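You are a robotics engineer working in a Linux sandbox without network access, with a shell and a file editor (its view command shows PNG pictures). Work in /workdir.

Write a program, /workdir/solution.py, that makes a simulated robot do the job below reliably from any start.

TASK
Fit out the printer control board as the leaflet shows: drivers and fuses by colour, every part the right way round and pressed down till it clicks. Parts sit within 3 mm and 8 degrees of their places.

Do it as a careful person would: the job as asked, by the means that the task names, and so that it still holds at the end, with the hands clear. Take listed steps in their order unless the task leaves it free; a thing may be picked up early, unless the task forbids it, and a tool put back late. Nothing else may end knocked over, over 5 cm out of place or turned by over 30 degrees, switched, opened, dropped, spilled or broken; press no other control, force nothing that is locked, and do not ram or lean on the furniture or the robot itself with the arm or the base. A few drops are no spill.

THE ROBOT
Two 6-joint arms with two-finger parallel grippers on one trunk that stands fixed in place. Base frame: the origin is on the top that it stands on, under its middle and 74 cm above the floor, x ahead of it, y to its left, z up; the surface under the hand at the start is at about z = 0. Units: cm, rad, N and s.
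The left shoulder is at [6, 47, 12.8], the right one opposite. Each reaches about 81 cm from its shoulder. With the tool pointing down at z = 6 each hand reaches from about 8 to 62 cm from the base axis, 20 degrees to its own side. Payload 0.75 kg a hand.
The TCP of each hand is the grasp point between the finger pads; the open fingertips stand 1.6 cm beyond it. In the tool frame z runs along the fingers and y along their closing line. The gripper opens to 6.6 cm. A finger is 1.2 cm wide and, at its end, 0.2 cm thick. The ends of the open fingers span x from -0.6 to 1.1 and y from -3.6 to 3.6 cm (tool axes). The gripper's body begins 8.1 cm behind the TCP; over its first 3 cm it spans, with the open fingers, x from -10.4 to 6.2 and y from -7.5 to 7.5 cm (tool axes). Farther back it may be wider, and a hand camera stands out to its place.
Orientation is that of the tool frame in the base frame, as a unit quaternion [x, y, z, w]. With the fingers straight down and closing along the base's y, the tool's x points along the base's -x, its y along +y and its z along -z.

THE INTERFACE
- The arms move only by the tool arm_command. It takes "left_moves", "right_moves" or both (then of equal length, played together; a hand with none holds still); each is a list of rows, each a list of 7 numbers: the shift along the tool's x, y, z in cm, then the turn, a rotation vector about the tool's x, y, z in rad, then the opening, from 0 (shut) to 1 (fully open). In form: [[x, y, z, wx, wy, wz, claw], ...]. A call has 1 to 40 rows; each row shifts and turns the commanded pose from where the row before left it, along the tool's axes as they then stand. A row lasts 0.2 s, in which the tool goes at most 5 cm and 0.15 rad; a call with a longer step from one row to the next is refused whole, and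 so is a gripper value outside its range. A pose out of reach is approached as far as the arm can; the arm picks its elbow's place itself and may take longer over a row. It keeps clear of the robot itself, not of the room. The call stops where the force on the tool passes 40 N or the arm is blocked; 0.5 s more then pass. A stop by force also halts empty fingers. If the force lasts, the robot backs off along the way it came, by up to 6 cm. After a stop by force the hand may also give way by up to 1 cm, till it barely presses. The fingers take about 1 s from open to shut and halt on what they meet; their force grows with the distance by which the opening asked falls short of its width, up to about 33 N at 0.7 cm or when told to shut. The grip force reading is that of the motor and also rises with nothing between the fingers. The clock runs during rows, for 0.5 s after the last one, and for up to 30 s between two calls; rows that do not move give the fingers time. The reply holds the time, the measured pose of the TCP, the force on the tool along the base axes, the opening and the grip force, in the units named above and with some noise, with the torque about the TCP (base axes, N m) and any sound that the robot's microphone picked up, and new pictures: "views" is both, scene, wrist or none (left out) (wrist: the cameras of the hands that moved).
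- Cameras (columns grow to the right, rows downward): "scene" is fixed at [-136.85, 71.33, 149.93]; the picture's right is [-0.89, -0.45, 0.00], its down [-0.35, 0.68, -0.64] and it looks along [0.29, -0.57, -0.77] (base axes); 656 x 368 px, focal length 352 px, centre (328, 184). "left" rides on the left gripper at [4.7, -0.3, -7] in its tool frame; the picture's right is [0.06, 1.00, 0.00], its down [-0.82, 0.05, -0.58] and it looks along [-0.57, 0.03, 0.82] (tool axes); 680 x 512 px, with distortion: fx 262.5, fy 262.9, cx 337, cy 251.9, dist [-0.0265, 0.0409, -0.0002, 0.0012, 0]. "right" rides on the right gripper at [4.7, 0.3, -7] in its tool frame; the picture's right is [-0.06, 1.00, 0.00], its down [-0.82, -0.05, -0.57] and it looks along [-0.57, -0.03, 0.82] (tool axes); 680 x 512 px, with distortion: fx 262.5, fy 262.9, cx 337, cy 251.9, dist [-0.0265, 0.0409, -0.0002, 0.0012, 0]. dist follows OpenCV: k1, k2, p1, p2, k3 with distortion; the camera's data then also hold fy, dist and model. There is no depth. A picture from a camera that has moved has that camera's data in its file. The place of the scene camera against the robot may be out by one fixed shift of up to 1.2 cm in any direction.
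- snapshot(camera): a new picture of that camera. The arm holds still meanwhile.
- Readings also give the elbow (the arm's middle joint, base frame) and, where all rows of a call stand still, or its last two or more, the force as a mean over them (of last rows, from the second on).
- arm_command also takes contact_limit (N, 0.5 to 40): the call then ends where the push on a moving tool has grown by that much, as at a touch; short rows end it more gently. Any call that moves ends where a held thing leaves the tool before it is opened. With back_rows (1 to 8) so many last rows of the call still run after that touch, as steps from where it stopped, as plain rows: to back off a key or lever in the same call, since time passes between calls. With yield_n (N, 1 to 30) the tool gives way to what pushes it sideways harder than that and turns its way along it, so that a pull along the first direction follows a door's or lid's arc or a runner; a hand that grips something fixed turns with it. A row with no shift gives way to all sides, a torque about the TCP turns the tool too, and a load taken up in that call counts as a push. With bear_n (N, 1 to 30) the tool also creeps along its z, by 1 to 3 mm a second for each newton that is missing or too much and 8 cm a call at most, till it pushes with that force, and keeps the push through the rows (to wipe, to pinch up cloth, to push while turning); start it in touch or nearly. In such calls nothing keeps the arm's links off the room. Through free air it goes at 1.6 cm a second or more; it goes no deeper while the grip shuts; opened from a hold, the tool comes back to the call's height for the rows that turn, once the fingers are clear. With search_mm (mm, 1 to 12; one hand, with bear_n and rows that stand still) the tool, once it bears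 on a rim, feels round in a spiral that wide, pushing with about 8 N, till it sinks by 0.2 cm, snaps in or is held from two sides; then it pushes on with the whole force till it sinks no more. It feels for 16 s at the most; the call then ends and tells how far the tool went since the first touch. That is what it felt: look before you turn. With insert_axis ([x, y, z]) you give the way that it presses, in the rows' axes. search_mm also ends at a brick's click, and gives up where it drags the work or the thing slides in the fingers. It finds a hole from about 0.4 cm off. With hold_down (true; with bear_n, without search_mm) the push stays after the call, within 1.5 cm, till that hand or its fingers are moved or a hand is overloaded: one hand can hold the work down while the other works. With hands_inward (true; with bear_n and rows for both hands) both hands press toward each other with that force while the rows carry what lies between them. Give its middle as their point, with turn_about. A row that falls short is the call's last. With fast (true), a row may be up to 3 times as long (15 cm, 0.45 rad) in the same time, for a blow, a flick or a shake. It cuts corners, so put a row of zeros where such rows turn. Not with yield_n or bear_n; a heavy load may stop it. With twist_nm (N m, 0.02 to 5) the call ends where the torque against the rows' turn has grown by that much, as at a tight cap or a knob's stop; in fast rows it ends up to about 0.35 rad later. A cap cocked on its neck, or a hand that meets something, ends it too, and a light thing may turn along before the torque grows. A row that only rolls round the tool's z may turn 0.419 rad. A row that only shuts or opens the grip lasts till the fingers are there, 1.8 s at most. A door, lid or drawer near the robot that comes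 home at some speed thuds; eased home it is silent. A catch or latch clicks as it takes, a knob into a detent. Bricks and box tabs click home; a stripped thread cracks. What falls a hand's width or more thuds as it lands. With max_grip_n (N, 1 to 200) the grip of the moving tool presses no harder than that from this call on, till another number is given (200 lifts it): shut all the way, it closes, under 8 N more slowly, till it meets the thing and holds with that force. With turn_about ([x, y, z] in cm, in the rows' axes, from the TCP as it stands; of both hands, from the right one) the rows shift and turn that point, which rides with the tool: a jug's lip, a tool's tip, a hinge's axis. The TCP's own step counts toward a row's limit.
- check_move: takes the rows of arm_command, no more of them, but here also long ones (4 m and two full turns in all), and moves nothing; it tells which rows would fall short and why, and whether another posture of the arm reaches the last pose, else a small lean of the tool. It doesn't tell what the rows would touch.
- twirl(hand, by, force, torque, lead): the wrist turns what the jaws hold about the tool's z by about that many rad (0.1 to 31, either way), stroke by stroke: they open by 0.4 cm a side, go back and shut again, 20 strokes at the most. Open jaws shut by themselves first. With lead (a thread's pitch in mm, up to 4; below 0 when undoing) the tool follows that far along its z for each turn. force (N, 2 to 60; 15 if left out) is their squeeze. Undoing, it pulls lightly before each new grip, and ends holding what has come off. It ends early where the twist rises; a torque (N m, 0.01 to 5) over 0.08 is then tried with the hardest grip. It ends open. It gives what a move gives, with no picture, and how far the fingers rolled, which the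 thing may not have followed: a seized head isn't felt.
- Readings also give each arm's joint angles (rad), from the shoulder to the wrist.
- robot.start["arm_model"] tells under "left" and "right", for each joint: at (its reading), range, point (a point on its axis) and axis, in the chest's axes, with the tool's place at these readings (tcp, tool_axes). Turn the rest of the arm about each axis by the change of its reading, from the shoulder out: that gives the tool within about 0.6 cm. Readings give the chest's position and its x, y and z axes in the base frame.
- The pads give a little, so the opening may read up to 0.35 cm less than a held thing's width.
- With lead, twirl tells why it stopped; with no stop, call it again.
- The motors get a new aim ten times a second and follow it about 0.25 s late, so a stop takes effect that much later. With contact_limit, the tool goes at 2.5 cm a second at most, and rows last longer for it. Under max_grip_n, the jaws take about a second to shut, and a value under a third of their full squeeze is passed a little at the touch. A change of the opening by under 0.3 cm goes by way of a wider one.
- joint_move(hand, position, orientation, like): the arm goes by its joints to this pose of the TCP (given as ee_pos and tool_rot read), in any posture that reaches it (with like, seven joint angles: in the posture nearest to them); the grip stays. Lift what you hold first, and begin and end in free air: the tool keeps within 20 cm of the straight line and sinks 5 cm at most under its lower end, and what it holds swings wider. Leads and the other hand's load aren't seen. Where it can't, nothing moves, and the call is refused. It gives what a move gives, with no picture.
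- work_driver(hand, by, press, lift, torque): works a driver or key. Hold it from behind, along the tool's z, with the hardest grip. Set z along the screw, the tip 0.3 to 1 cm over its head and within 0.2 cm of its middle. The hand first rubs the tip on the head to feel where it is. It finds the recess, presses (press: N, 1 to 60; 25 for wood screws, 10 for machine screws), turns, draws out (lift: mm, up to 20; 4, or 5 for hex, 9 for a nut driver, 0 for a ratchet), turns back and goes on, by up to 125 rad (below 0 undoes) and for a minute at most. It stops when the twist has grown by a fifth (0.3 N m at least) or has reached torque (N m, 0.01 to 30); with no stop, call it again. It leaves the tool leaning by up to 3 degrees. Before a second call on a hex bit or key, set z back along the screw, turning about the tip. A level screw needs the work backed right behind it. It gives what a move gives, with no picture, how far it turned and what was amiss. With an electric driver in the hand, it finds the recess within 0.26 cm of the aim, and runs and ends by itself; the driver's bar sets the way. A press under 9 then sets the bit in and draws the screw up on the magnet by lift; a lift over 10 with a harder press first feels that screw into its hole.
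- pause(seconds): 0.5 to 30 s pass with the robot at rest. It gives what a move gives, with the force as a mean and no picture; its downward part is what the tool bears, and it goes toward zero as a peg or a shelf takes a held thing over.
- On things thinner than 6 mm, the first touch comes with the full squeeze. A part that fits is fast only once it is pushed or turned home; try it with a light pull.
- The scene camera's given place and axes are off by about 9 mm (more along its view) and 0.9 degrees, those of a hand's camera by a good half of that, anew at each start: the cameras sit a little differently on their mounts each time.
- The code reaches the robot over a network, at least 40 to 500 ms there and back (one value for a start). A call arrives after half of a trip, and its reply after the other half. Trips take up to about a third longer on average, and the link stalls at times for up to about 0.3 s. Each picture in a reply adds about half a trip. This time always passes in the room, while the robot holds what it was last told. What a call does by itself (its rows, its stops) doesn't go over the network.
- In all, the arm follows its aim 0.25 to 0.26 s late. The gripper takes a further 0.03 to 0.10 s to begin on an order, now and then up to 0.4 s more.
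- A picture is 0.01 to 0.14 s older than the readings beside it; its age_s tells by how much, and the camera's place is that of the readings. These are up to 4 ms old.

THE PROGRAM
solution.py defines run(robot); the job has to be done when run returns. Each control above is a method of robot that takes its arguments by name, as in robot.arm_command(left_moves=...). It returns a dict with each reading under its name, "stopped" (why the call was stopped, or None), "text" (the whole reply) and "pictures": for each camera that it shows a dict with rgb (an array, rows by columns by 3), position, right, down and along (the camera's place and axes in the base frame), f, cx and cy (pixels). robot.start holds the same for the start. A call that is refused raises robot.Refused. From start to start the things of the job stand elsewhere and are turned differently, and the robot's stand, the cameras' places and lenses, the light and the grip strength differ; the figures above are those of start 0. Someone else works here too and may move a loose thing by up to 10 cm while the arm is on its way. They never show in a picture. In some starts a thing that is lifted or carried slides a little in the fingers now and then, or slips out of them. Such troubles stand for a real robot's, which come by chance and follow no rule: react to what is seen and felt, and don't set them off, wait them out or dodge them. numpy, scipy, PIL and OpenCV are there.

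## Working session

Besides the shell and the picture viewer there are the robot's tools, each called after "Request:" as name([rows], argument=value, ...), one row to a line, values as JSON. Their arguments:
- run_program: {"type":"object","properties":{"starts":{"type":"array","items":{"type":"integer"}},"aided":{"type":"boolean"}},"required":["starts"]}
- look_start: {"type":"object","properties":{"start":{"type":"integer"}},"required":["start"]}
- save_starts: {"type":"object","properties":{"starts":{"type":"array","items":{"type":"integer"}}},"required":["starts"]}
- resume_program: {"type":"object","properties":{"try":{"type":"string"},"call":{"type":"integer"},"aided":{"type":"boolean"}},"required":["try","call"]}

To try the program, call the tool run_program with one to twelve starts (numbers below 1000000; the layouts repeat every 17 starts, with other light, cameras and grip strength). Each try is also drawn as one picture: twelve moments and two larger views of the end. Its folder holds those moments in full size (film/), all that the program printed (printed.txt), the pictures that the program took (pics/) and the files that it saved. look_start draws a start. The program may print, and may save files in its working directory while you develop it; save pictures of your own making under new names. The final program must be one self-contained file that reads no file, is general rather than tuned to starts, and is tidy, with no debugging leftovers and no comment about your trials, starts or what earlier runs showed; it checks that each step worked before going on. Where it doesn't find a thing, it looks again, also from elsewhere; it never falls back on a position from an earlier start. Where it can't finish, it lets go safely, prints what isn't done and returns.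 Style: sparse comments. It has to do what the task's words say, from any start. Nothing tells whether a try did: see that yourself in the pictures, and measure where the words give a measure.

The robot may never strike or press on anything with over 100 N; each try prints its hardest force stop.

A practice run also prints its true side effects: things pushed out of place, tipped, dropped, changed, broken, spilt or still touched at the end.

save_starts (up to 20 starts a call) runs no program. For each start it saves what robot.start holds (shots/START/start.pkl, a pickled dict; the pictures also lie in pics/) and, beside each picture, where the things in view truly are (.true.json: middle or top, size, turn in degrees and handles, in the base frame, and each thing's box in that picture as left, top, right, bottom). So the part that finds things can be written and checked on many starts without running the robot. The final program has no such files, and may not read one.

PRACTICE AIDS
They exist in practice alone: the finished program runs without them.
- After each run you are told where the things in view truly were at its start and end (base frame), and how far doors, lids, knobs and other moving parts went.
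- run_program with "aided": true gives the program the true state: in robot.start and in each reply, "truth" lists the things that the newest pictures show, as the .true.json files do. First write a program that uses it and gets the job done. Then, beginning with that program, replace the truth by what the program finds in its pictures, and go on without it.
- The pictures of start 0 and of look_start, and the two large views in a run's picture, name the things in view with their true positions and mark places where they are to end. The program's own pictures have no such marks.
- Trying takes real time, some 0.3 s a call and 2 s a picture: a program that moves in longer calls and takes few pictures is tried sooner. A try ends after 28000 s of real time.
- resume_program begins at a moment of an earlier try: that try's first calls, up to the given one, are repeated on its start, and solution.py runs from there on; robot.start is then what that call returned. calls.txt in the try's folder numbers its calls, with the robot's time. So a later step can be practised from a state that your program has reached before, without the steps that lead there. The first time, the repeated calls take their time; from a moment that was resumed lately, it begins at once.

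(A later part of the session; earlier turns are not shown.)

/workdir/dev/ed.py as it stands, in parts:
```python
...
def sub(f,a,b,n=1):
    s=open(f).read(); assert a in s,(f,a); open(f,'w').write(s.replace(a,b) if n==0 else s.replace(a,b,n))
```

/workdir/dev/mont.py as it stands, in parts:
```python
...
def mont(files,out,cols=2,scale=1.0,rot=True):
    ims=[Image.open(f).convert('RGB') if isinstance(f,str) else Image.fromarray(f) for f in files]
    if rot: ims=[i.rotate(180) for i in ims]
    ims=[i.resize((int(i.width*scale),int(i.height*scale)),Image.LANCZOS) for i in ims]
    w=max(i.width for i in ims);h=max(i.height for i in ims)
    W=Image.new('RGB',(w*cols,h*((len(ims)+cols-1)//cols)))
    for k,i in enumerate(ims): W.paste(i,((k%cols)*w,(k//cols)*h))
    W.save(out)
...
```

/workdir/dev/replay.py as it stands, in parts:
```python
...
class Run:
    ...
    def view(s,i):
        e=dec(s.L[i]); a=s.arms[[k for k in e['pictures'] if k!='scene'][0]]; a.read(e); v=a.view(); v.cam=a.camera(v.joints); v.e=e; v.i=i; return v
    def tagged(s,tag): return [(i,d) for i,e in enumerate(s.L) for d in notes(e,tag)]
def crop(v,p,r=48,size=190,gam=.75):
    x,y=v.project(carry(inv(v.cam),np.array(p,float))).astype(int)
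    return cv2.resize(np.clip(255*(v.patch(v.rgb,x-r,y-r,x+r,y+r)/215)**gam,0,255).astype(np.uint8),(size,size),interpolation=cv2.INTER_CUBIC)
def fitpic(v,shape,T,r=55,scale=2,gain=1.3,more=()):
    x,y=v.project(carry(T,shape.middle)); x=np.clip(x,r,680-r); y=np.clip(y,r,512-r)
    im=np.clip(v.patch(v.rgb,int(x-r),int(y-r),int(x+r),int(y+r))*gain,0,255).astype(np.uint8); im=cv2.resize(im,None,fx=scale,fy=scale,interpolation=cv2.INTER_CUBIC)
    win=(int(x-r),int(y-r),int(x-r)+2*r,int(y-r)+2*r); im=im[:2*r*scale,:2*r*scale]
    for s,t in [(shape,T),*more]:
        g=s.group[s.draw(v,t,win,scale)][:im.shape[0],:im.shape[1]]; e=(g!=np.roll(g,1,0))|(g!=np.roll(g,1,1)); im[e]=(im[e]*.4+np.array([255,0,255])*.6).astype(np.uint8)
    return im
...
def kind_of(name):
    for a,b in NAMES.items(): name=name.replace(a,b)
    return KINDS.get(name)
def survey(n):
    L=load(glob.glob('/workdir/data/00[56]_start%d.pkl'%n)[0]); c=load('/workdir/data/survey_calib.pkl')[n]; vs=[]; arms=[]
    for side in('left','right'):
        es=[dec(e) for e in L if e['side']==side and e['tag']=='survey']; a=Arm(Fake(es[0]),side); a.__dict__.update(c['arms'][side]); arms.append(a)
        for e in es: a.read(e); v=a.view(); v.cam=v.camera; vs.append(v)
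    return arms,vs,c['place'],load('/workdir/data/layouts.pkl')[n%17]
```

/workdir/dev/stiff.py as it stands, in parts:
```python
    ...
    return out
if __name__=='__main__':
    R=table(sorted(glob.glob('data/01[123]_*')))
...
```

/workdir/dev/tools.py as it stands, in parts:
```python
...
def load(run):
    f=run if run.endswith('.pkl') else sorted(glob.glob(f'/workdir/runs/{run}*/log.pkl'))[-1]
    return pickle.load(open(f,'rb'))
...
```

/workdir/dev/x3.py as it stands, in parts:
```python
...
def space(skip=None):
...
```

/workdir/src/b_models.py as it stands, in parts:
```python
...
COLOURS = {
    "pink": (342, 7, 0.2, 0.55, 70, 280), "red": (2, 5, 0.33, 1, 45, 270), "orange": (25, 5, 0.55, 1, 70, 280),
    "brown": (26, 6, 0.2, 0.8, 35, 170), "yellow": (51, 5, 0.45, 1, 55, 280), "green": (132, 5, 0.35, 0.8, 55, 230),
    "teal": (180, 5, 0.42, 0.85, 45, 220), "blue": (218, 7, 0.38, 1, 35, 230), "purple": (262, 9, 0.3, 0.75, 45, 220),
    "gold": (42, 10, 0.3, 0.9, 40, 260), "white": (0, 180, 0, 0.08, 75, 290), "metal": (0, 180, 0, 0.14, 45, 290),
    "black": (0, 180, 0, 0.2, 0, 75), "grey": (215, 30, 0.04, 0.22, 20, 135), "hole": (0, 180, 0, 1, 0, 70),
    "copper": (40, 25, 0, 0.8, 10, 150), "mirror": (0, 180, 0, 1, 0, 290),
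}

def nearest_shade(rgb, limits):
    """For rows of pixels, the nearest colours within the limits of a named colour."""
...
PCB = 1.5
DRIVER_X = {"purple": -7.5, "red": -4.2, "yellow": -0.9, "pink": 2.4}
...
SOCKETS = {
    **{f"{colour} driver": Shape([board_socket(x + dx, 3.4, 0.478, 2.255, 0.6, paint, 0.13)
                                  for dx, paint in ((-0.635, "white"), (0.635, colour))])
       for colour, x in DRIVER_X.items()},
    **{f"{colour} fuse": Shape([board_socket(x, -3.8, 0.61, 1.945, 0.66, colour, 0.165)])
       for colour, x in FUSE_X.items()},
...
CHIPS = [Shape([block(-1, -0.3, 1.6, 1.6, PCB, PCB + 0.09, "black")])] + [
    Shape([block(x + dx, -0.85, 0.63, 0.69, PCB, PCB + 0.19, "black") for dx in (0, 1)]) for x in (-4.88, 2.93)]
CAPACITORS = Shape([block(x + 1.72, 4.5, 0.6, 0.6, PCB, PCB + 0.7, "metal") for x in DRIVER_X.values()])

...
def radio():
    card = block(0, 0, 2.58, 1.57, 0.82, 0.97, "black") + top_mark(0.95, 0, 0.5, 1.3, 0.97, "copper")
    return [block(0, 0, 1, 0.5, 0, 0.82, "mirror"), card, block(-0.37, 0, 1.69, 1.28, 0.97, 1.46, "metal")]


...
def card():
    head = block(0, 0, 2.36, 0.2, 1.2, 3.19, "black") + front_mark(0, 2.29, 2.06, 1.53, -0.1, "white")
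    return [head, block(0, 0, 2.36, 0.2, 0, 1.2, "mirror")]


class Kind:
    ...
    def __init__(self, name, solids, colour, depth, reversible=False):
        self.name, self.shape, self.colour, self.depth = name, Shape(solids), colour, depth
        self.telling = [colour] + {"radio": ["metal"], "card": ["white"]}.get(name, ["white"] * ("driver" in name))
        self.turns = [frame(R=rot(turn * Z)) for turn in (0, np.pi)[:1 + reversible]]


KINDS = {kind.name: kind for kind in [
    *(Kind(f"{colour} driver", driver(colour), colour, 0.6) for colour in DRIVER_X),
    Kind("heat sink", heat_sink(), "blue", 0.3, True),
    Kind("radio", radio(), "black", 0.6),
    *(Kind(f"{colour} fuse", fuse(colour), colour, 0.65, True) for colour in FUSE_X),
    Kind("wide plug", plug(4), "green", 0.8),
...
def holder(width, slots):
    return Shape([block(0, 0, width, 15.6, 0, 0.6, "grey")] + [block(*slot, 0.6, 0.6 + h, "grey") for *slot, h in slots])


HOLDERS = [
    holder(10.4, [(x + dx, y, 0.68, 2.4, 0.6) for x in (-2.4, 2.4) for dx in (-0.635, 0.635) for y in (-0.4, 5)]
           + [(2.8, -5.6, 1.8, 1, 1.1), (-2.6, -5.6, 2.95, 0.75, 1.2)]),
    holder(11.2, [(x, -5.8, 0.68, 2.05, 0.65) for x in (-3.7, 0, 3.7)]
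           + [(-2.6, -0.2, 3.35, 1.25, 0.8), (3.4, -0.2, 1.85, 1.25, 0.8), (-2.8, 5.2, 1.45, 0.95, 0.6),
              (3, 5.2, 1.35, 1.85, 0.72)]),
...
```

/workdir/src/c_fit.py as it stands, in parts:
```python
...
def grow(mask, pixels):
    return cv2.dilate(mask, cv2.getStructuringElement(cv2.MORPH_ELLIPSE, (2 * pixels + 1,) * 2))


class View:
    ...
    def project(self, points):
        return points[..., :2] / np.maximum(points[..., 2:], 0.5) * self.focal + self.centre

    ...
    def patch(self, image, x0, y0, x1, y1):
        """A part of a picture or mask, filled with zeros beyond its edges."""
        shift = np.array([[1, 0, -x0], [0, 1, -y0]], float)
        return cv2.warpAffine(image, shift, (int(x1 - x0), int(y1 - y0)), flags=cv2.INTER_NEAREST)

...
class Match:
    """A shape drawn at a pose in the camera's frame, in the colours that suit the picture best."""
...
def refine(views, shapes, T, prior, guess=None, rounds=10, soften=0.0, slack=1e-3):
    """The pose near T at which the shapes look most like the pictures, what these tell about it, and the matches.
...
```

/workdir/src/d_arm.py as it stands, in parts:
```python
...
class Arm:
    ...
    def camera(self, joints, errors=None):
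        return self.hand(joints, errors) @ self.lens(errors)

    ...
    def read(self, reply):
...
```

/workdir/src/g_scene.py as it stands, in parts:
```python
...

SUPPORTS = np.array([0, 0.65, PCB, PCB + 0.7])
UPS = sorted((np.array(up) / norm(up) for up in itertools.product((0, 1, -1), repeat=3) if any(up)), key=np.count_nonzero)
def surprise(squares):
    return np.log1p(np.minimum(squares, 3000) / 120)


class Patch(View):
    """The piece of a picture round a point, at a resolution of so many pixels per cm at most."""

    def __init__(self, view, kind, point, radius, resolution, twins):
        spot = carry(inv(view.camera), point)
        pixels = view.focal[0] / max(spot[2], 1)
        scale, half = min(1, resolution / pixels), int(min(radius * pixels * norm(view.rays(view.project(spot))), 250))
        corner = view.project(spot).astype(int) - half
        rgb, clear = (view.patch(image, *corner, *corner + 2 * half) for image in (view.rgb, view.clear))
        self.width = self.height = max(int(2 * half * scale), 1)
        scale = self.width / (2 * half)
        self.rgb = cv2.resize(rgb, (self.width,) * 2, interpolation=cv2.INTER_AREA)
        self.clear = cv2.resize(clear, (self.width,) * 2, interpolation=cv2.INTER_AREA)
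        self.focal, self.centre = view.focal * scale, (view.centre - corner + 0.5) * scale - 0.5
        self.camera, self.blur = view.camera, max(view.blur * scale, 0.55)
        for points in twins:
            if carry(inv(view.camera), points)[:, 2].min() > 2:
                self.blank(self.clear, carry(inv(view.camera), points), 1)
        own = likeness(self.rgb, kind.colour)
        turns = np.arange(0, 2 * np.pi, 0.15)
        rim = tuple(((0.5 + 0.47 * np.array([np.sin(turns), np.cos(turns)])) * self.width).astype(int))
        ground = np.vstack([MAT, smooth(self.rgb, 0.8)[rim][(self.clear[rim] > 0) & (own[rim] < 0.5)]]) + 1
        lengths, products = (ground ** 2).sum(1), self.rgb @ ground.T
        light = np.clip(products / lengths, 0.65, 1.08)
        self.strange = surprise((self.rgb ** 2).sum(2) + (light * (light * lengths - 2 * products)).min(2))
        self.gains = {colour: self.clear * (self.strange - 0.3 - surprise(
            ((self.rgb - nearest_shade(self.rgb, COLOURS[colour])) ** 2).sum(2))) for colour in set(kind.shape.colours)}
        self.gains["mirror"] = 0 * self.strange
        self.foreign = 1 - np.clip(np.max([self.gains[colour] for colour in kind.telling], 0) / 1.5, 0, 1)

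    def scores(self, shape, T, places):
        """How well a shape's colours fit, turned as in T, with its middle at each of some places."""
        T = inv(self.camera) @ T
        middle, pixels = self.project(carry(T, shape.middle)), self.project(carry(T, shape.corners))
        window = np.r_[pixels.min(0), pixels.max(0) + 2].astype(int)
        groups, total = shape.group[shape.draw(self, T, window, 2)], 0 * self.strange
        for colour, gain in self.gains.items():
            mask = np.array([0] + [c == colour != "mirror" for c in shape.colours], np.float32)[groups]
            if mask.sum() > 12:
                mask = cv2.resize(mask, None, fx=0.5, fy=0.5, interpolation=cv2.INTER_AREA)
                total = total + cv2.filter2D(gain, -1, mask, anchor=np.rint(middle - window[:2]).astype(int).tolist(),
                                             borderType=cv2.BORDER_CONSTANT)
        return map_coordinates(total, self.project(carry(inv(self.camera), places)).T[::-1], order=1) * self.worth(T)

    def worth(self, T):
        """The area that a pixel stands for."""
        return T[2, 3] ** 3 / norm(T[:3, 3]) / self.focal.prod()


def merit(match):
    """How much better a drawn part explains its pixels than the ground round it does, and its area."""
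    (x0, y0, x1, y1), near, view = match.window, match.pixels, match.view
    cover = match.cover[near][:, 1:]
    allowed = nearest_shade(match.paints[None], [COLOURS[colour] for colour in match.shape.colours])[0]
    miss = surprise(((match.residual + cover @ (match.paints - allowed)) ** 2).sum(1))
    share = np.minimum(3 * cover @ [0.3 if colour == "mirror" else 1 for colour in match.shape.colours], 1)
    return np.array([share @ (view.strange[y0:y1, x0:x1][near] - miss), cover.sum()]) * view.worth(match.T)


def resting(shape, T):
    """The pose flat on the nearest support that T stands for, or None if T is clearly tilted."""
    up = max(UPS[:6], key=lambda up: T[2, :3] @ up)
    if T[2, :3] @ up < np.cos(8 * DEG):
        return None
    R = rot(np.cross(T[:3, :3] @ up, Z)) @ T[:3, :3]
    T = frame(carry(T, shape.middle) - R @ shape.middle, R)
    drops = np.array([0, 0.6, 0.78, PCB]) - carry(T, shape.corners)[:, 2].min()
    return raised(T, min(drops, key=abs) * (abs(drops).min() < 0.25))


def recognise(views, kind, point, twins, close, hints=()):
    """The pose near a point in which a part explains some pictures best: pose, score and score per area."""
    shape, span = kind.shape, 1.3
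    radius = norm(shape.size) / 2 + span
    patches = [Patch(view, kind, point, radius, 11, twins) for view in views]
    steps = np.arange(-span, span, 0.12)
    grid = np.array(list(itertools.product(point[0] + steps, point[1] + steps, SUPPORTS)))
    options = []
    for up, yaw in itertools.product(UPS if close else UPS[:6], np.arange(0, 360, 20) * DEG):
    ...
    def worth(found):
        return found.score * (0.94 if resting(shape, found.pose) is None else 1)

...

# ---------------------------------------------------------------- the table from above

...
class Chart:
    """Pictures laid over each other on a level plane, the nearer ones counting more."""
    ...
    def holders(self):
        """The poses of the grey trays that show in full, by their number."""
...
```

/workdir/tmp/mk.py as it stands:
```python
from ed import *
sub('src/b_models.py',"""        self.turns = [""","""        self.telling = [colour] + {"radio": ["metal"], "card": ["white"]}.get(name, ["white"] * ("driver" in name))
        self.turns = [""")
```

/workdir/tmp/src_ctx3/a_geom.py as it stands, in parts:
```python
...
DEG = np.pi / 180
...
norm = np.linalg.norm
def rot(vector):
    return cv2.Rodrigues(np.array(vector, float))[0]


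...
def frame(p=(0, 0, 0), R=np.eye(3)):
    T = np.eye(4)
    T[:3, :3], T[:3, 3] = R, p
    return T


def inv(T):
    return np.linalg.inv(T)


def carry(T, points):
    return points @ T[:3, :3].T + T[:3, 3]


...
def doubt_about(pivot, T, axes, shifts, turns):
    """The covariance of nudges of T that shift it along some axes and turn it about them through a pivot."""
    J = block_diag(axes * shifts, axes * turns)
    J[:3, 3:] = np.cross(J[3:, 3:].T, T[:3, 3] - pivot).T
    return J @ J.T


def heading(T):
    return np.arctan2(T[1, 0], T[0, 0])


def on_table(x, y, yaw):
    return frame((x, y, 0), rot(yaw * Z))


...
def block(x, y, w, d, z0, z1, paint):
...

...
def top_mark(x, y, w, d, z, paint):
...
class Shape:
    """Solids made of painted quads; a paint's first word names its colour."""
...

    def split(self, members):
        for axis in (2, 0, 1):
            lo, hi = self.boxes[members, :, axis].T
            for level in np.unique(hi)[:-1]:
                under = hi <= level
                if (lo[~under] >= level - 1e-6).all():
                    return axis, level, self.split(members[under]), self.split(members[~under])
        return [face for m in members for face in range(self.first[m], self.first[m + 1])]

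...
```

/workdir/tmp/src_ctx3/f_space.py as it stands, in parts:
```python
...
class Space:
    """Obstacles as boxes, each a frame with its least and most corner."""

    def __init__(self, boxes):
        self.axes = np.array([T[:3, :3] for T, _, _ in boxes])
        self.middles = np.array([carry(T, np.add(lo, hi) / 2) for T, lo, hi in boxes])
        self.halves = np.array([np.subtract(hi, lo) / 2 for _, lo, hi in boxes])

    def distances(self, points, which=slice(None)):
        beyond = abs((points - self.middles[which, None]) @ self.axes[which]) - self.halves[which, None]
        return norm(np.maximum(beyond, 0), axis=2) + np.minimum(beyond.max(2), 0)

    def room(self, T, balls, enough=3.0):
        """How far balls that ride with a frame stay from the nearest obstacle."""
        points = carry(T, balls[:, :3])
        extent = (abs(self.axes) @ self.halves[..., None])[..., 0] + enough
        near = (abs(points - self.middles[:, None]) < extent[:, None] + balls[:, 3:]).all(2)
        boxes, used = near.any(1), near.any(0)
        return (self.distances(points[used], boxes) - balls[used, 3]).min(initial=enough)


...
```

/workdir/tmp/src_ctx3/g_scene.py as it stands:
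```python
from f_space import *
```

```bash
cd /workdir; cat > tmp/ch.py <<'E'
from replay import *
from g_scene import *
ims=[]
for n in map(int,sys.argv[1].split(',')):
    arms,vs,place,T=survey(n)
    c=Chart(vs,0.6)
    im=sum(rgb*(w**3)[...,None] for rgb,w in c.layers)/(sum(w**3 for _,w in c.layers)[...,None]+1e-12)
    ims.append(cv2.resize(np.clip(im*1.2,0,255).astype(np.uint8).transpose(1,0,2)[::-1,::-1].copy(),None,fx=1.6,fy=1.6))
    H=c.holders()
    for k,nm in enumerate(('driver holder','fuse holder')):
        t=[t for t in T if t['name']==nm][0]
        print(n,nm,t['centre'],t['yaw'],(H[k][:2,3].round(2),round(heading(H[k])/DEG,1)) if k in H else None)
mont(ims[:4],'tmp/c.png',2)
E
./py tmp/ch.py 0,5,13,16,1,2,3,4,6,7,8,9,10,11,12,14,15,17
```

```text
0 driver holder [31.9, 13.6, 0.9] -96.0 (array([31.91, 13.64]), np.float64(-96.1))
0 fuse holder [19.2, -26.3, 0.7] -97.0 (array([ 19.28, -26.29]), np.float64(-96.9))
5 driver holder [25.1, 17.8, 0.9] -86.0 (array([24.63, 18.05]), np.float64(-85.1))
5 fuse holder [31.7, -23.3, 0.7] -90.0 (array([ 31.83, -22.87]), np.float64(-88.7))
13 driver holder [14.2, 18.5, 0.9] -68.0 (array([14.47, 18.78]), np.float64(-67.1))
13 fuse holder [26.7, -23.3, 0.7] -90.0 (array([ 27.37, -22.87]), np.float64(-89.9))
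16 driver holder [26.7, 16.0, 0.9] -90.0 (array([26.11, 16.26]), np.float64(-90.1))
16 fuse holder [29.9, -24.1, 0.7] -90.0 (array([ 29.36, -23.87]), np.float64(-90.0))
1 driver holder [30.8, 19.6, 0.9] -93.0 (array([30.01, 19.52]), np.float64(-93.5))
1 fuse holder [26.8, -22.9, 0.7] -83.0 (array([ 26.14, -22.92]), np.float64(-83.0))
2 driver holder [26.7, 16.0, 0.9] -90.0 (array([26.75, 16.28]), np.float64(-89.8))
2 fuse holder [29.2, -22.3, 0.7] -91.0 (array([ 29.59, -21.89]), np.float64(-90.2))
3 driver holder [26.7, 11.0, 0.9] -90.0 (array([27.02, 10.85]), np.float64(-90.1))
3 fuse holder [26.7, -28.3, 0.7] -90.0 (array([ 27.  , -28.62]), np.float64(-90.0))
4 driver holder [31.7, 16.0, 0.9] -90.0 (array([31.75, 15.81]), np.float64(-90.6))
4 fuse holder [31.7, -23.3, 0.7] -90.0 (array([ 31.62, -23.63]), np.float64(-90.0))
6 driver holder [32.0, 11.9, 0.9] -92.0 (array([31.93, 12.09]), np.float64(-91.7))
6 fuse holder [31.7, -28.3, 0.7] -90.0 (array([ 31.75, -28.29]), np.float64(-89.5))
7 driver holder [17.1, 18.9, 0.9] -110.0 (array([17.05, 18.76]), np.float64(-110.5))
7 fuse holder [26.7, -23.3, 0.7] -90.0 (array([ 26.82, -23.5 ]), np.float64(-89.8))
8 driver holder [26.7, 16.0, 0.9] -90.0 (array([27.87, 15.74]), np.float64(-90.1))
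8 fuse holder [26.7, -23.3, 0.7] -90.0 (array([ 27.63, -23.76]), np.float64(-89.9))
9 driver holder [26.7, 16.0, 0.9] -90.0 (array([26.51, 16.25]), np.float64(-89.6))
9 fuse holder [26.7, -23.3, 0.7] -90.0 (array([ 27.02, -23.16]), np.float64(-89.5))
10 driver holder [26.7, 16.0, 0.9] -90.0 (array([26.54, 15.62]), np.float64(-90.1))
10 fuse holder [25.6, -25.1, 0.7] -91.0 (array([ 25.3 , -25.59]), np.float64(-91.8))
11 driver holder [26.2, 14.8, 0.9] -92.0 (array([27.15, 15.01]), np.float64(-91.4))
11 fuse holder [24.3, -25.4, 0.7] -93.0 (array([ 25.43, -25.55]), np.float64(-92.4))
12 driver holder [27.4, 18.7, 0.9] -117.0 (array([28.04, 18.4 ]), np.float64(-117.2))
12 fuse holder [26.7, -23.3, 0.7] -90.0 (array([ 26.93, -23.81]), np.float64(-90.6))
14 driver holder [18.4, 18.1, 0.9] -60.0 (array([18.1, 18.1]), np.float64(-59.7))
14 fuse holder [25.4, -21.6, 0.7] -89.0 (array([ 25.47, -21.62]), np.float64(-88.1))
15 driver holder [31.7, 16.0, 0.9] -90.0 (array([31.62, 16.  ]), np.float64(-90.0))
15 fuse holder [30.1, -24.0, 0.7] -97.0 (array([ 29.67, -24.11]), np.float64(-97.0))
17 driver holder [31.9, 13.6, 0.9] -96.0 (array([32.31, 13.58]), np.float64(-96.1))
17 fuse holder [19.2, -26.3, 0.7] -97.0 (array([ 19.75, -26.52]), np.float64(-97.4))
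```

View /workdir/tmp/c.png

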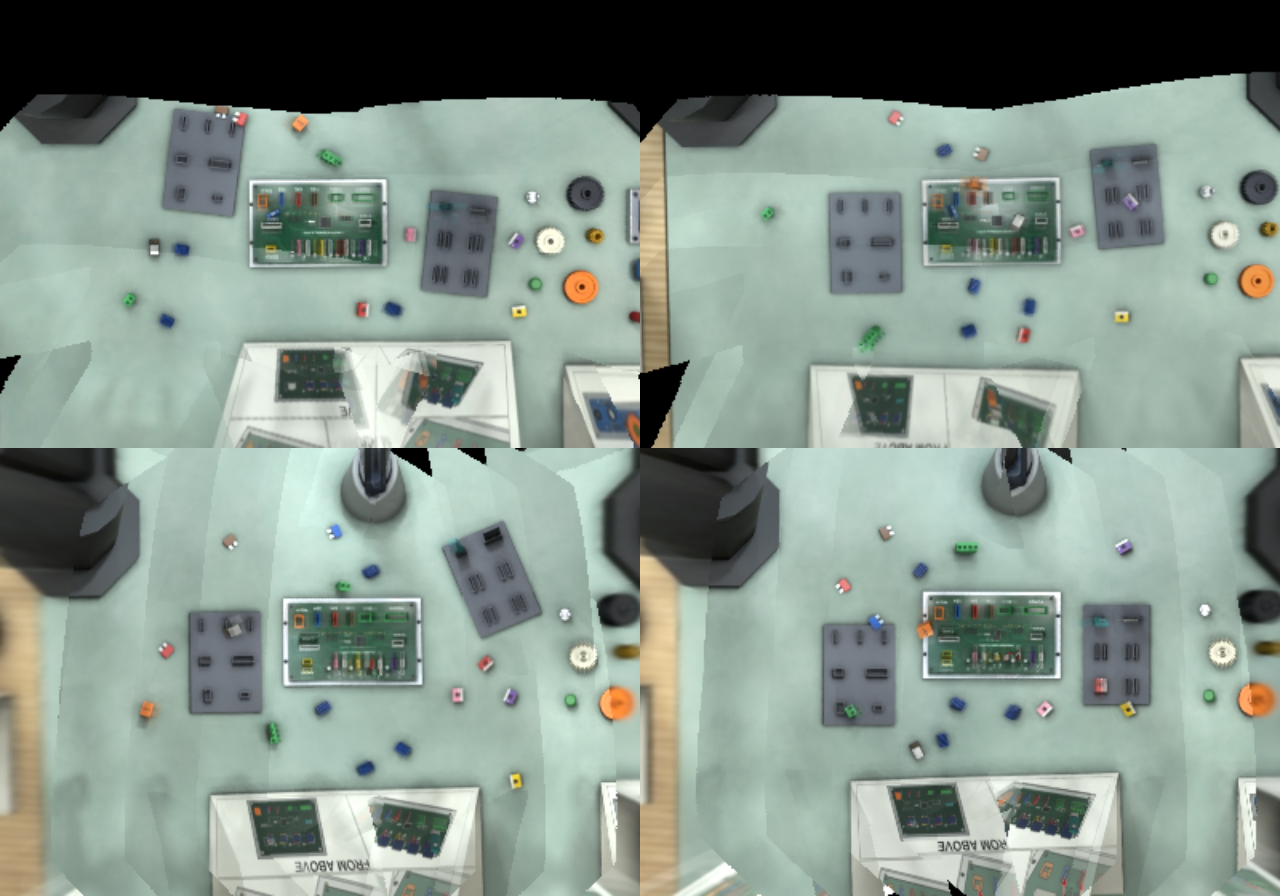

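```bash
cd /workdir; cat dev/x1.py | head -30; cat > tmp/rad.py <<'E'
from replay import *
ims=[]
for n in (3,6,12):
    R=Run('data/011_start%s.pkl'%n)
    for nm in('radio','card'):
      for i,d in [x for x in R.tagged('part') if nm in x[1]['name']][:4]:
        v=R.view(i); ims.append(crop(v,d['truth']['centre'],55,160,1))
mont(ims,'tmp/c.png',8)
E
./py tmp/rad.py
```

```text
def job(robot):
    startup(robot)
    done = set()
    for a in arms:
        for k, t in sorted(TRUTH.items(), key=lambda kt: kt[1]['centre'][0]):
            kind = next((w for w in ('holder', 'motor driver', 'heat sink', 'fuse', 'wide', 'narrow', 'relay', 'radio', 'stick', 'card') if w in k), None)
            c = np.array(t['centre'])
            if kind is None or (c[1] > 0) != (a.side == 'left') or ((kind, t['tilt'] > 45) in done and kind != 'holder'): continue
            done.add((kind, t['tilt'] > 45)); sp = space(); n = 0
            for yaw, leans in ((-150, (-45, -30, 0)), (-90, (0,)), (-45, (-50, -40, -25)), (20, (-45, -30, 0)), (70, (-20, 0))):
                for lean, d in itertools.product(leans if kind != 'holder' else (0,), (2, 3.5, 5) if kind != 'holder' else (7,)):
                    T = aimed(c, facing(yaw * a.sign * DEG, lean * DEG), np.array([.5, 0, d])); q = a.reach(T)
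                    if q is not None and sp.room(T, hand_balls(OPEN)) > .7:
                        go(a, q); note('part', name=k, truth=t); n += 1
                        note('miss', e=gap(a.hand(), T), bias=a.bias, way=a.way)
                        break
            print(k, n, end='; ')
        go(a, park(a), look=False)
run = recorded(job)
```

View /workdir/tmp/c.png

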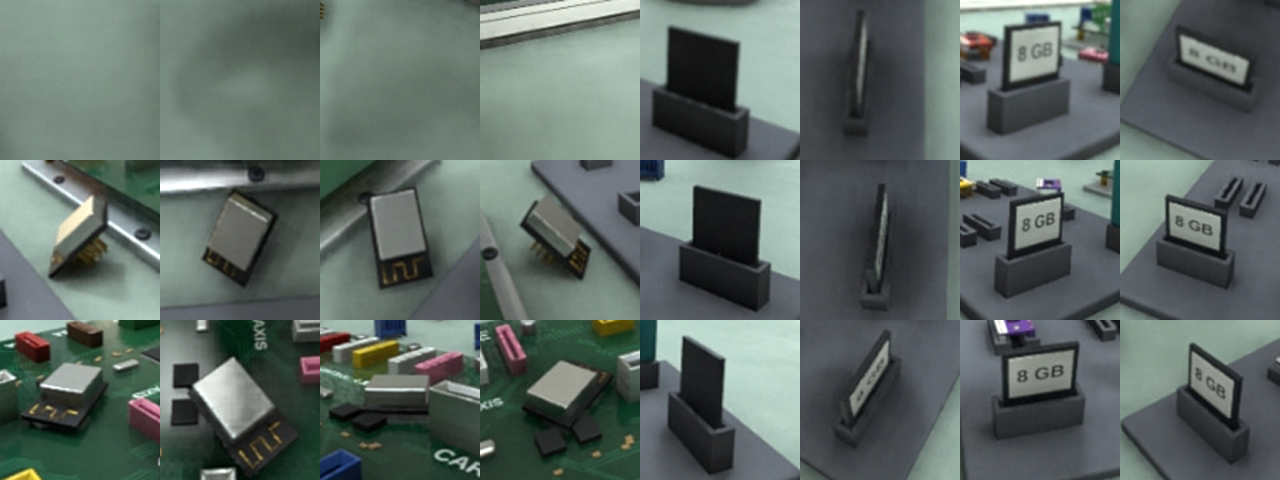

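```bash
cd /workdir; cat > tmp/col.py <<'E'
from replay import *
from g_scene import *
def hsv(p): return cv2.cvtColor(np.float32(p)[None],cv2.COLOR_RGB2HSV)[0]
P={'pcb':[],'mat':[],'hold':[],'can':[]}
for n in range(0,18,2):
    arms,vs,place,T=survey(n); B=on_table(*place); t=[t for t in T if t['name']=='fuse holder'][0]; H=on_table(*t['centre'][:2],t['yaw']*DEG)
    pts={'pcb':carry(B,np.array([(5,2,1.5),(9,2,1.5),(-9.3,3,1.5),(1.5,-1,1.5),(-5,1,1.5)])),'hold':carry(H,np.array([(0,2.5,.6),(0,-3,.6)])),'mat':carry(B,np.array([(0,9,0),(0,-9,0),(14,12,0)]))}
    for v in vs:
        for k,p in pts.items():
            c=carry(inv(v.camera),p); u=v.project(c).astype(int)
            for (x,y),z in zip(u,c[:,2]):
                if z>3 and 3<x<676 and 3<y<508 and v.clear[y,x]: P[k].append(np.median(v.rgb[y-2:y+3,x-2:x+3].reshape(-1,3),0))
for k,p in P.items():
    if p: print(k,len(p),np.percentile(hsv(p),[2,10,50,90,98],axis=0).T.round(2).tolist())
E
./py tmp/col.py
```

```text
pcb 430 [[135.19, 143.04, 148.11, 153.7, 196.8], [0.05, 0.19, 0.47, 0.63, 0.7], [57.3, 61.6, 70.2, 109.57, 141.53]]
mat 231 [[37.01, 148.5, 152.25, 156.8, 212.96], [0.12, 0.12, 0.13, 0.15, 0.72], [90.75, 144.97, 162.54, 176.14, 186.12]]
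hold 162 [[203.82, 206.4, 210.64, 214.65, 215.73], [0.1, 0.11, 0.12, 0.14, 0.14], [100.45, 105.19, 114.99, 123.66, 135.05]]
```

```bash
cd /workdir; cp -r src tmp/src_ctx4; cat > tmp/e.py <<'E'
from ed import *
f='src/b_models.py'
sub(f,'''"copper": (40, 25, 0, 0.8, 10, 150), "mirror": (0, 180, 0, 1, 0, 290),
''','''"copper": (40, 25, 0, 0.8, 10, 150), "mirror": (0, 180, 0, 1, 0, 290), "tin": (45, 60, 0, 0.1, 70, 290),
    "mat": (152, 10, 0.1, 0.16, 100, 210), "tray": (211, 12, 0.08, 0.16, 65, 150), "lacquer": (148, 8, 0.1, 0.7, 40, 130),
''')
sub(f,'''    return [block(0, 0, 1, 0.5, 0, 0.82, "mirror"), card, block(-0.37, 0, 1.69, 1.28, 0.97, 1.46, "metal")]''',
'''    can = block(-0.37, 0, 1.69, 1.28, 0.97, 1.46, "mirror can") + top_mark(-0.37, 0, 1.69, 1.28, 1.46, "tin")
    return [block(0, 0, 1, 0.5, 0, 0.82, "mirror"), card, can]''')
sub(f,'''block(0, 0, 2.36, 0.2, 0, 1.2, "mirror")]''','''block(0, 0, 2.36, 0.2, 0, 1.2, "black foot")]''')
sub(f,'''{"radio": ["metal"], ''','''{"radio": ["tin"], ''')
sub(f,'''        self.turns = [frame(R=rot(turn * Z)) for turn in (0, np.pi)[:1 + reversible]]
''','''        self.turns = [frame(R=rot(turn * Z)) for turn in (0, np.pi)[:1 + reversible]]
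        lo, hi = max(self.shape.boxes, key=lambda box: norm(box[1] - box[0]))
        self.lookalikes = [frame((np.eye(3) - R) @ (lo + hi) / 2, R) for R in Rotation.create_group("O").as_matrix()
                           if abs(abs(R @ (hi - lo)) - (hi - lo)).max() < 0.5]

    def turn_between(self, A, B):
        return np.arccos(np.clip(max(((A @ turn)[:3, :3] * B[:3, :3]).sum() for turn in self.turns) / 2 - 0.5, -1, 1))
''')
sub(f,'''[block(0, 0, width, 15.6, 0, 0.6, "grey")]''','''[block(0, 0, width, 15.6, 0, 0.6, "tray")]''')
sub(f,'''CAPACITORS = Shape([block(x + 1.72, 4.5, 0.6, 0.6, PCB, PCB + 0.7, "metal") for x in DRIVER_X.values()])''',
'''CAPACITORS = Shape([block(x + 1.72, 4.5, 0.6, 0.6, PCB, PCB + 0.7, "mirror") for x in DRIVER_X.values()])
PLATE = Shape([block(0, 0, 22, 14, 0, 0.7, "mirror"), block(0, 0, 20, 12.4, 0.7, PCB, "lacquer")])''')
f='src/a_geom.py'
sub(f,'''    def split(self, members):''','''    def placed(self, T):
        return [(T, *box, solid[-1][1].split()[0]) for box, solid in zip(self.boxes, self.solids)]

    def split(self, members):''')
f='src/f_space.py'
sub(f,'''each a frame with its least and most corner."""''','''each a frame with its least and most corner and its colour."""''')
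sub(f,'''        self.axes = np.array([T[:3, :3] for T, _, _ in boxes])
        self.middles = np.array([carry(T, np.add(lo, hi) / 2) for T, lo, hi in boxes])
        self.halves = np.array([np.subtract(hi, lo) / 2 for _, lo, hi in boxes])
''','''        frames, lo, hi, self.colours = map(np.array, zip(*boxes))
        self.axes, self.halves = frames[:, :3, :3], (hi - lo) / 2
        self.middles = frames[:, :3, 3] + np.einsum("kij,kj->ki", self.axes, (lo + hi) / 2)

    def cast(self, origin, rays):
        """For each ray, the colour that it meets first and after how many of its lengths."""
        start, way = (origin - self.middles[:, None]) @ self.axes, rays @ self.axes + 1e-9
        enter, leave = ((side * np.sign(way) * self.halves[:, None] - start) / way for side in (-1, 1))
        lengths = np.where((0 < enter.max(2)) & (enter.max(2) < leave.min(2)), enter.max(2), np.inf)
        return self.colours[lengths.argmin(0)], lengths.min(0)
''')
s=open('src/g_scene.py').read()
a=s.index('class Patch'); b=s.index('    def scores(')
s=s[:a]+'''class Patch(View):
    """The piece of a picture round a point, and how far its pixels differ from what is known to lie there."""

    def __init__(self, view, kind, point, radius, resolution, space):
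        spot = carry(inv(view.camera), point)
        pixels = view.focal[0] / max(spot[2], 1)
        scale, half = min(1, resolution / pixels), int(min(radius * pixels * norm(view.rays(view.project(spot))), 250))
        corner = view.project(spot).astype(int) - half
        rgb, clear = (view.patch(image, *corner, *corner + 2 * half) for image in (view.rgb, view.clear))
        self.width = self.height = max(int(2 * half * scale), 1)
        scale, size = self.width / (2 * half), (self.width, self.height)
        self.rgb, self.clear = (cv2.resize(image, size, interpolation=cv2.INTER_AREA) for image in (rgb, clear))
        self.focal, self.centre = view.focal * scale, (view.centre - corner + 0.5) * scale - 0.5
        self.camera, self.blur, self.pixels = view.camera, max(view.blur * scale, 0.55), pixels * scale
        rays = self.rays((np.indices((48, 48))[::-1].reshape(2, -1).T + 0.5) * self.width / 48 - 0.5)
        known = space.cast(self.camera[:3, 3], rays @ self.camera[:3, :3].T)[0].reshape(48, 48)
        self.strange = np.full(size, surprise(np.inf), np.float32)
        for colour in np.unique(known):
            mask = (known == colour).astype(np.uint8)
            inner, outer = (cv2.resize(each, size) > 0 for each in (mask, grow(mask, 2)))
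            miss = self.miss(colour) + 0.3 + 0.5 * (colour == "mirror")
            if colour in ("mat", "tray", "lacquer") and self.clear[inner].any():
                ground = nearest_shade(np.median(self.rgb[inner & (self.clear > 0)], 0)[None, None], COLOURS[colour])[0, 0]
                light = np.clip(self.rgb @ ground / (ground @ ground), 0.62, 1.15)
                miss = surprise(((self.rgb - light[..., None] * ground) ** 2).sum(2))
            self.strange[outer] = np.minimum(self.strange, miss)[outer]
        self.gains = {colour: self.clear * (self.strange - 0.3 - self.miss(colour)) for colour in set(kind.shape.colours)}
        self.gains["mirror"] = 0 * self.strange
        self.likely = np.maximum(np.max([self.gains[colour] for colour in kind.telling], 0), 0)
        self.foreign = 1 - np.minimum(self.likely / 1.5, 1)

    def miss(self, colour):
        return surprise(((self.rgb - nearest_shade(self.rgb, COLOURS[colour])) ** 2).sum(2))

'''+s[b:]
a=s.index('def merit'); b=s.index('def resting')
s=s[:a]+'''def merit(match):
    """How much better a drawn part explains its pixels than the known things do, and its area."""
    (x0, y0, x1, y1), near, view = match.window, match.pixels, match.view
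    cover, outside = match.cover[near][:, 1:], match.cover[..., 0]
    allowed = nearest_shade(match.paints[None], [COLOURS[colour] for colour in match.shape.colours])[0]
    miss = surprise(((match.residual + cover @ (match.paints - allowed)) ** 2).sum(1))
    share = np.minimum(3 * cover @ [0.15 if colour == "mirror" else 1 for colour in match.shape.colours], 1)
    beside = (grow((outside < 0.5).astype(np.uint8), int(0.4 * view.pixels)) > 0) & (outside > 0.9)
    score = share @ (view.strange[y0:y1, x0:x1][near] - miss) - view.likely[y0:y1, x0:x1][beside].sum()
    return np.array([score, cover.sum()]) * view.worth(match.T)


def judge(patches, kind, T, matches=None):
    matches = matches or [Match(patch, kind.shape, inv(patch.camera) @ T) for patch in patches]
    score, area = sum((merit(match) for match in matches if match.seen > 0.25), np.zeros(2))
    return SimpleNamespace(kind=kind, pose=T, middle=carry(T, kind.shape.middle), matches=matches,
                           score=score / len(patches), fit=score / (area + 0.5))


'''+s[b:]
a=s.index('def recognise'); b=s.index('# ---------------------------------------------------------------- the table from above')
s=s[:a]+'''def guesses(patches, kind, point, ups):
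    """Poses on a coarse grid round a point, the likeliest first."""
    shape, steps, options = kind.shape, np.arange(-SPAN, SPAN, 0.12), []
    grid = np.array(list(itertools.product(point[0] + steps, point[1] + steps, SUPPORTS)))
    for up, yaw in itertools.product(ups, np.arange(0, 360, 20) * DEG):
        if len(kind.turns) == 1 or (*up[:2], yaw < 3) > (0, 0, False):
            R = rot(yaw * Z) @ rot(np.arccos(up[2]) * X) @ rot(np.arctan2(*up[:2]) * Z)
            places = grid - ((shape.vertices - shape.middle) @ R[2]).min() * Z
            scores = sum(patch.scores(shape, frame(point - R @ shape.middle, R), places) for patch in patches)
            options.append((scores.max() * (1 if abs(up).max() == 1 else 0.93),
                            frame(places[scores.argmax()] - R @ shape.middle, R)))
    return [T for _, T in sorted(options, key=lambda option: -option[0])]


def distinct(kind, poses, count):
    kept = []
    for T in poses:
        if len(kept) < count and all(kind.turn_between(T, other) > 0.6 for other in kept):
            kept.append(T)
    return kept


def recognise(views, kind, point, space, close, hints=()):
    """The pose near a point in which a part explains some pictures best."""
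    shape, radius = kind.shape, norm(kind.shape.size) / 2 + SPAN

    def fitted(T, doubt=(0.4, 0.3), rounds=7):
        prior = inv(doubt_about(carry(T, shape.middle), T, np.eye(3), *doubt))
        T, _, matches = refine(patches, [shape], T, prior, rounds=rounds, slack=0.08 if close else 0.15)
        return judge(patches, kind, T, matches)

    def ranked(found):
        return sorted(found, key=lambda each: 0.04 * abs(each.score) * (resting(shape, each.pose) is None) - each.score)

    patches = [Patch(view, kind, point, radius, 11, space) for view in views]
    found = ranked(map(fitted, [*hints, *distinct(kind, guesses(patches, kind, point, UPS if close else UPS[:6]), 3 + 5 * close)]))
    if close:
        others = ranked(judge(patches, kind, found[0].pose @ turn) for turn in kind.lookalikes)
        found = ranked([*found, *map(fitted, distinct(kind, [each.pose for each in others], 7))])
        patches = [Patch(view, kind, found[0].middle, radius, 40, space) for view in views]
        found = ranked(fitted(T, rounds=10) for T in distinct(kind, [each.pose for each in found], 3))
        found = ranked([*found, *(fitted(found[0].pose @ frame(R=rot(turn * Z))) for turn in (0, np.pi))])
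    flat = resting(shape, found[0].pose)
    best = found[0] if flat is None else fitted(flat, ((0.4, 0.4, 0.06), (0.008, 0.008, 0.2)))
    rivals = [each.score for each in found if kind.turn_between(each.pose, best.pose) > 0.4]
    best.lead = 1 - max(rivals, default=0) / max(found[0].score, 0.01)
    return best


'''+s[b:]
s=s.replace('''SUPPORTS = np.array([0, 0.65, PCB, PCB + 0.7])''','''SPAN = 1.3
SUPPORTS = np.array([0, 0.65, PCB, PCB + 0.7])''')
open('src/g_scene.py','w').write(s)
E
./py tmp/e.py
cat > dev/t_close.py <<'E'
from replay import *
from g_scene import *
import time
TABLE=(np.eye(4),(-50,-99,-5),(99,99,0),'mat')
def world(B,T,skip):
    bs=[TABLE]+[b for s in [PLATE,CAPACITORS,*CHIPS,*SOCKETS.values()] for b in s.placed(B)]
    for t in T:
        k=kind_of(t['name'])
        if t['name'] in('driver holder','fuse holder'): bs+=HOLDERS[t['name'][0]=='f'].placed(on_table(*t['centre'][:2],t['yaw']*DEG))
        elif k and norm(np.subtract(t['centre'],skip))>1: bs.append((frame(t['centre'],rot(t['yaw']*DEG*Z)),-k.shape.size/2,k.shape.size/2,k.colour))
    return Space(bs)
def tilt(T): return np.arccos(T[2,2].clip(-1,1))/DEG
if __name__=='__main__':
  ims=[]; rng=np.random.default_rng(0); LS=load('data/layouts.pkl')
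  for n in sys.argv[1].split(','):
    R=Run('data/011_start%s.pkl'%n); G={}
    for i,d in R.tagged('part'): G.setdefault(d['name'],(d['truth'],[]))[1].append(i)
    for name,(t,ii) in G.items():
        kind=kind_of(t['name'])
        if not kind or len(ii)<2 or (sys.argv[2:] and not any(w in name for w in sys.argv[2:])): continue
        vs=[R.view(i) for i in ii]; s=''; t0=time.process_time(); P=[]; sp=world(R.B,LS[int(n)],t['centre'])
        for a,b in list(zip(vs,vs[2:]+vs[:2]))[:4]:
            u=min([u for u in a.e['truth'] if u['name']==t['name']]+[t],key=lambda u:norm(np.subtract(u['centre'],t['centre']))+(u is t)*12)
            c=np.array(u['centre'])
            f=recognise([a,b],kind,c+rng.uniform(-.4,.4,3)+(.3,0,0),sp,True); P.append(f.pose); e=((f.middle-c)*10).round().astype(int); an=kind.turn_between(f.pose,P[0])/DEG
            bad=an>8 or abs(tilt(f.pose)-u['tilt'])>8 or abs(e).max()>4
            s+=' |%s%.1f %.2f'%('%s t%d a%d '%(e,tilt(f.pose),an)*int(bad),f.fit,f.lead)
            if bad: ims+=[fitpic(v,kind.shape,inv(v.camera)@f.pose,40) for v in(a,b)]
        print(n,kind.name,u['tilt'],s,'%.1fs'%((time.process_time()-t0)/len(P)),flush=True)
  if ims: mont(ims[:32],'tmp/m%s.png'%n,8)
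E
./py dev/t_close.py 3,6 > tmp/o1 2>&1 & ./py dev/t_close.py 12; wait; cat tmp/o1
```

```text
12 pink driver 180  |1.2 0.28 |1.1 0.23 |1.2 0.28 |1.1 0.23 2.6s
12 stick 0  |[ 6 -3 -1] t0 a0 1.4 0.20 |1.4 0.18 |[ 3 -5 -1] t0 a6 1.4 0.20 |1.6 0.14 2.5s
12 card 0  |[ 3 -5  0] t0 a0 0.3 2.21 |0.1 5.05 |[  1  -2 -10] t124 a144 -0.5 116.79 |[ 3 -5  0] t0 a0 0.4 0.69 1.5s
12 purple driver 0  |0.1 7.33 |[  6 -16   4] t63 a136 -0.7 185.50 |0.4 1.08 |[  3 -14  -3] t43 a137 -1.1 285.45 2.5s
12 heat sink 0  |[ 2 -5  0] t0 a0 1.8 0.32 |[ 2 -5 -1] t0 a0 1.8 0.30 |[ 2 -5  0] t1 a0 1.9 0.38 |[ 3 -5 -1] t0 a0 1.8 0.29 0.8s
12 red fuse 90  |2.0 0.28 |2.1 0.38 |1.9 0.29 |1.8 0.31 0.9s
12 narrow plug 0  |1.7 0.03 |1.8 0.04 |1.8 0.06 1.5s
12 relay 90  |1.9 0.18 |2.3 0.07 |[  5 -11  -5] t89 a89 1.8 0.07 |2.0 0.07 1.2s
12 radio 1  |0.4 0.73 |0.7 0.68 |0.3 0.46 |1.2 0.45 1.8s
12 wide plug 0  |[ 0 -6 -1] t2 a0 1.7 0.03 |[ 0 -5 -1] t1 a1 1.8 0.05 |[ 0 -5 -1] t2 a1 1.9 0.03 |[ 0 -5 -1] t1 a0 1.7 0.05 2.0s
3 card 0  |[ 8 -4 -1] t2 a0 0.3 0.40 |[ 6 -3  0] t1 a4 0.3 1.09 |[ 6 -3 -1] t0 a3 -0.3 150.30 |[ 5 -3  0] t1 a3 0.6 0.16 1.6s
3 stick 0  |[ 5 -2 -1] t0 a0 1.2 0.23 |[ 5 -2 -1] t0 a3 1.6 0.19 |[ 5 -2 -1] t0 a1 1.0 0.30 |[ 6 -2 -1] t0 a4 1.7 0.21 2.5s
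3 pink driver 0  |[  4 -15  29] t90 a0 -1.3 382.37 |[ 5 -2 -1] t0 a115 1.7 0.52 |[  2 -12  21] t96 a120 -0.5 152.50 |[ 4 -3 -1] t0 a115 1.5 0.52 2.7s
3 heat sink 0  |[ 7 -3 -3] t0 a0 2.4 0.26 |[ 7 -3 -1] t0 a0 2.2 0.24 |[ 7 -3 -3] t0 a0 2.3 0.28 |[ 7 -3 -3] t0 a0 2.4 0.19 0.8s
3 brown fuse 90  |0.8 0.28 |1.3 0.21 |0.8 0.27 |1.3 0.21 0.9s
3 narrow plug 90  |[ 5 -2 -1] t90 a0 1.9 0.01 |[ 5 -2 -1] t90 a1 1.7 0.01 |[ 5 -2 -1] t90 a0 1.9 0.01 |[ 5 -2 -1] t90 a1 1.7 0.01 1.6s
3 wide plug 14  |[ 7 -3 -1] t13 a0 1.1 0.08 |[ 7 -3 -2] t14 a3 1.1 0.00 |[ 8 -1  0] t86 a88 1.2 0.01 |[ 7 -4 -1] t14 a0 0.8 0.06 1.9s
3 relay 0  |2.7 0.03 |2.5 0.14 |2.6 0.13 |2.7 0.14 1.1s
3 radio 51  |[  5   2 -14] t24 a0 0.5 0.09 |[-4  7 27] t88 a83 -0.1 174.08 |[ 5 -2 -2] t50 a35 0.7 0.92 |[-16   7  31] t87 a82 -0.0 3.03 1.9s
6 heat sink 0  |2.0 0.41 |2.1 0.35 |2.0 0.41 |2.1 0.39 0.7s
6 stick 0  |1.2 0.23 |1.4 0.20 |1.0 0.21 |1.5 0.19 2.4s
6 card 0  |0.5 0.24 |[ -4 -15   0] t137 a144 -0.7 85.75 |-0.2 89.15 |0.6 0.13 1.5s
6 pink driver 23  |-0.1 121.14 |0.7 1.08 |0.6 1.15 |0.2 1.98 2.6s
6 blue fuse 90  |1.9 0.04 |[ 7  3 -1] t89 a178 1.5 0.04 |1.9 0.04 |[ 7  3 -1] t89 a178 1.5 0.04 1.0s
6 radio 42  |0.4 1.50 |0.3 1.77 |0.3 0.40 |0.2 0.86 1.9s
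6 relay 0  |2.6 0.13 |2.5 0.07 |2.7 0.10 |2.7 0.19 1.5s
6 wide plug 0  |1.7 0.09 |1.0 0.03 |1.9 0.08 |1.6 0.04 2.1s
6 narrow plug 0  |1.6 0.02 |1.7 0.05 |1.8 0.01 |1.8 0.06 1.8s
```

```bash
cd /workdir; ./py -c "
from PIL import Image
a,b=Image.open('tmp/m12.png'),Image.open('tmp/m6.png'); print(a.size,b.size)
W=Image.new('RGB',(a.width,a.height+b.height)); W.paste(a,(0,0)); W.paste(b,(0,a.height)); W.save('tmp/c.png')"
```

```text
(1280, 640) (1280, 640)
```

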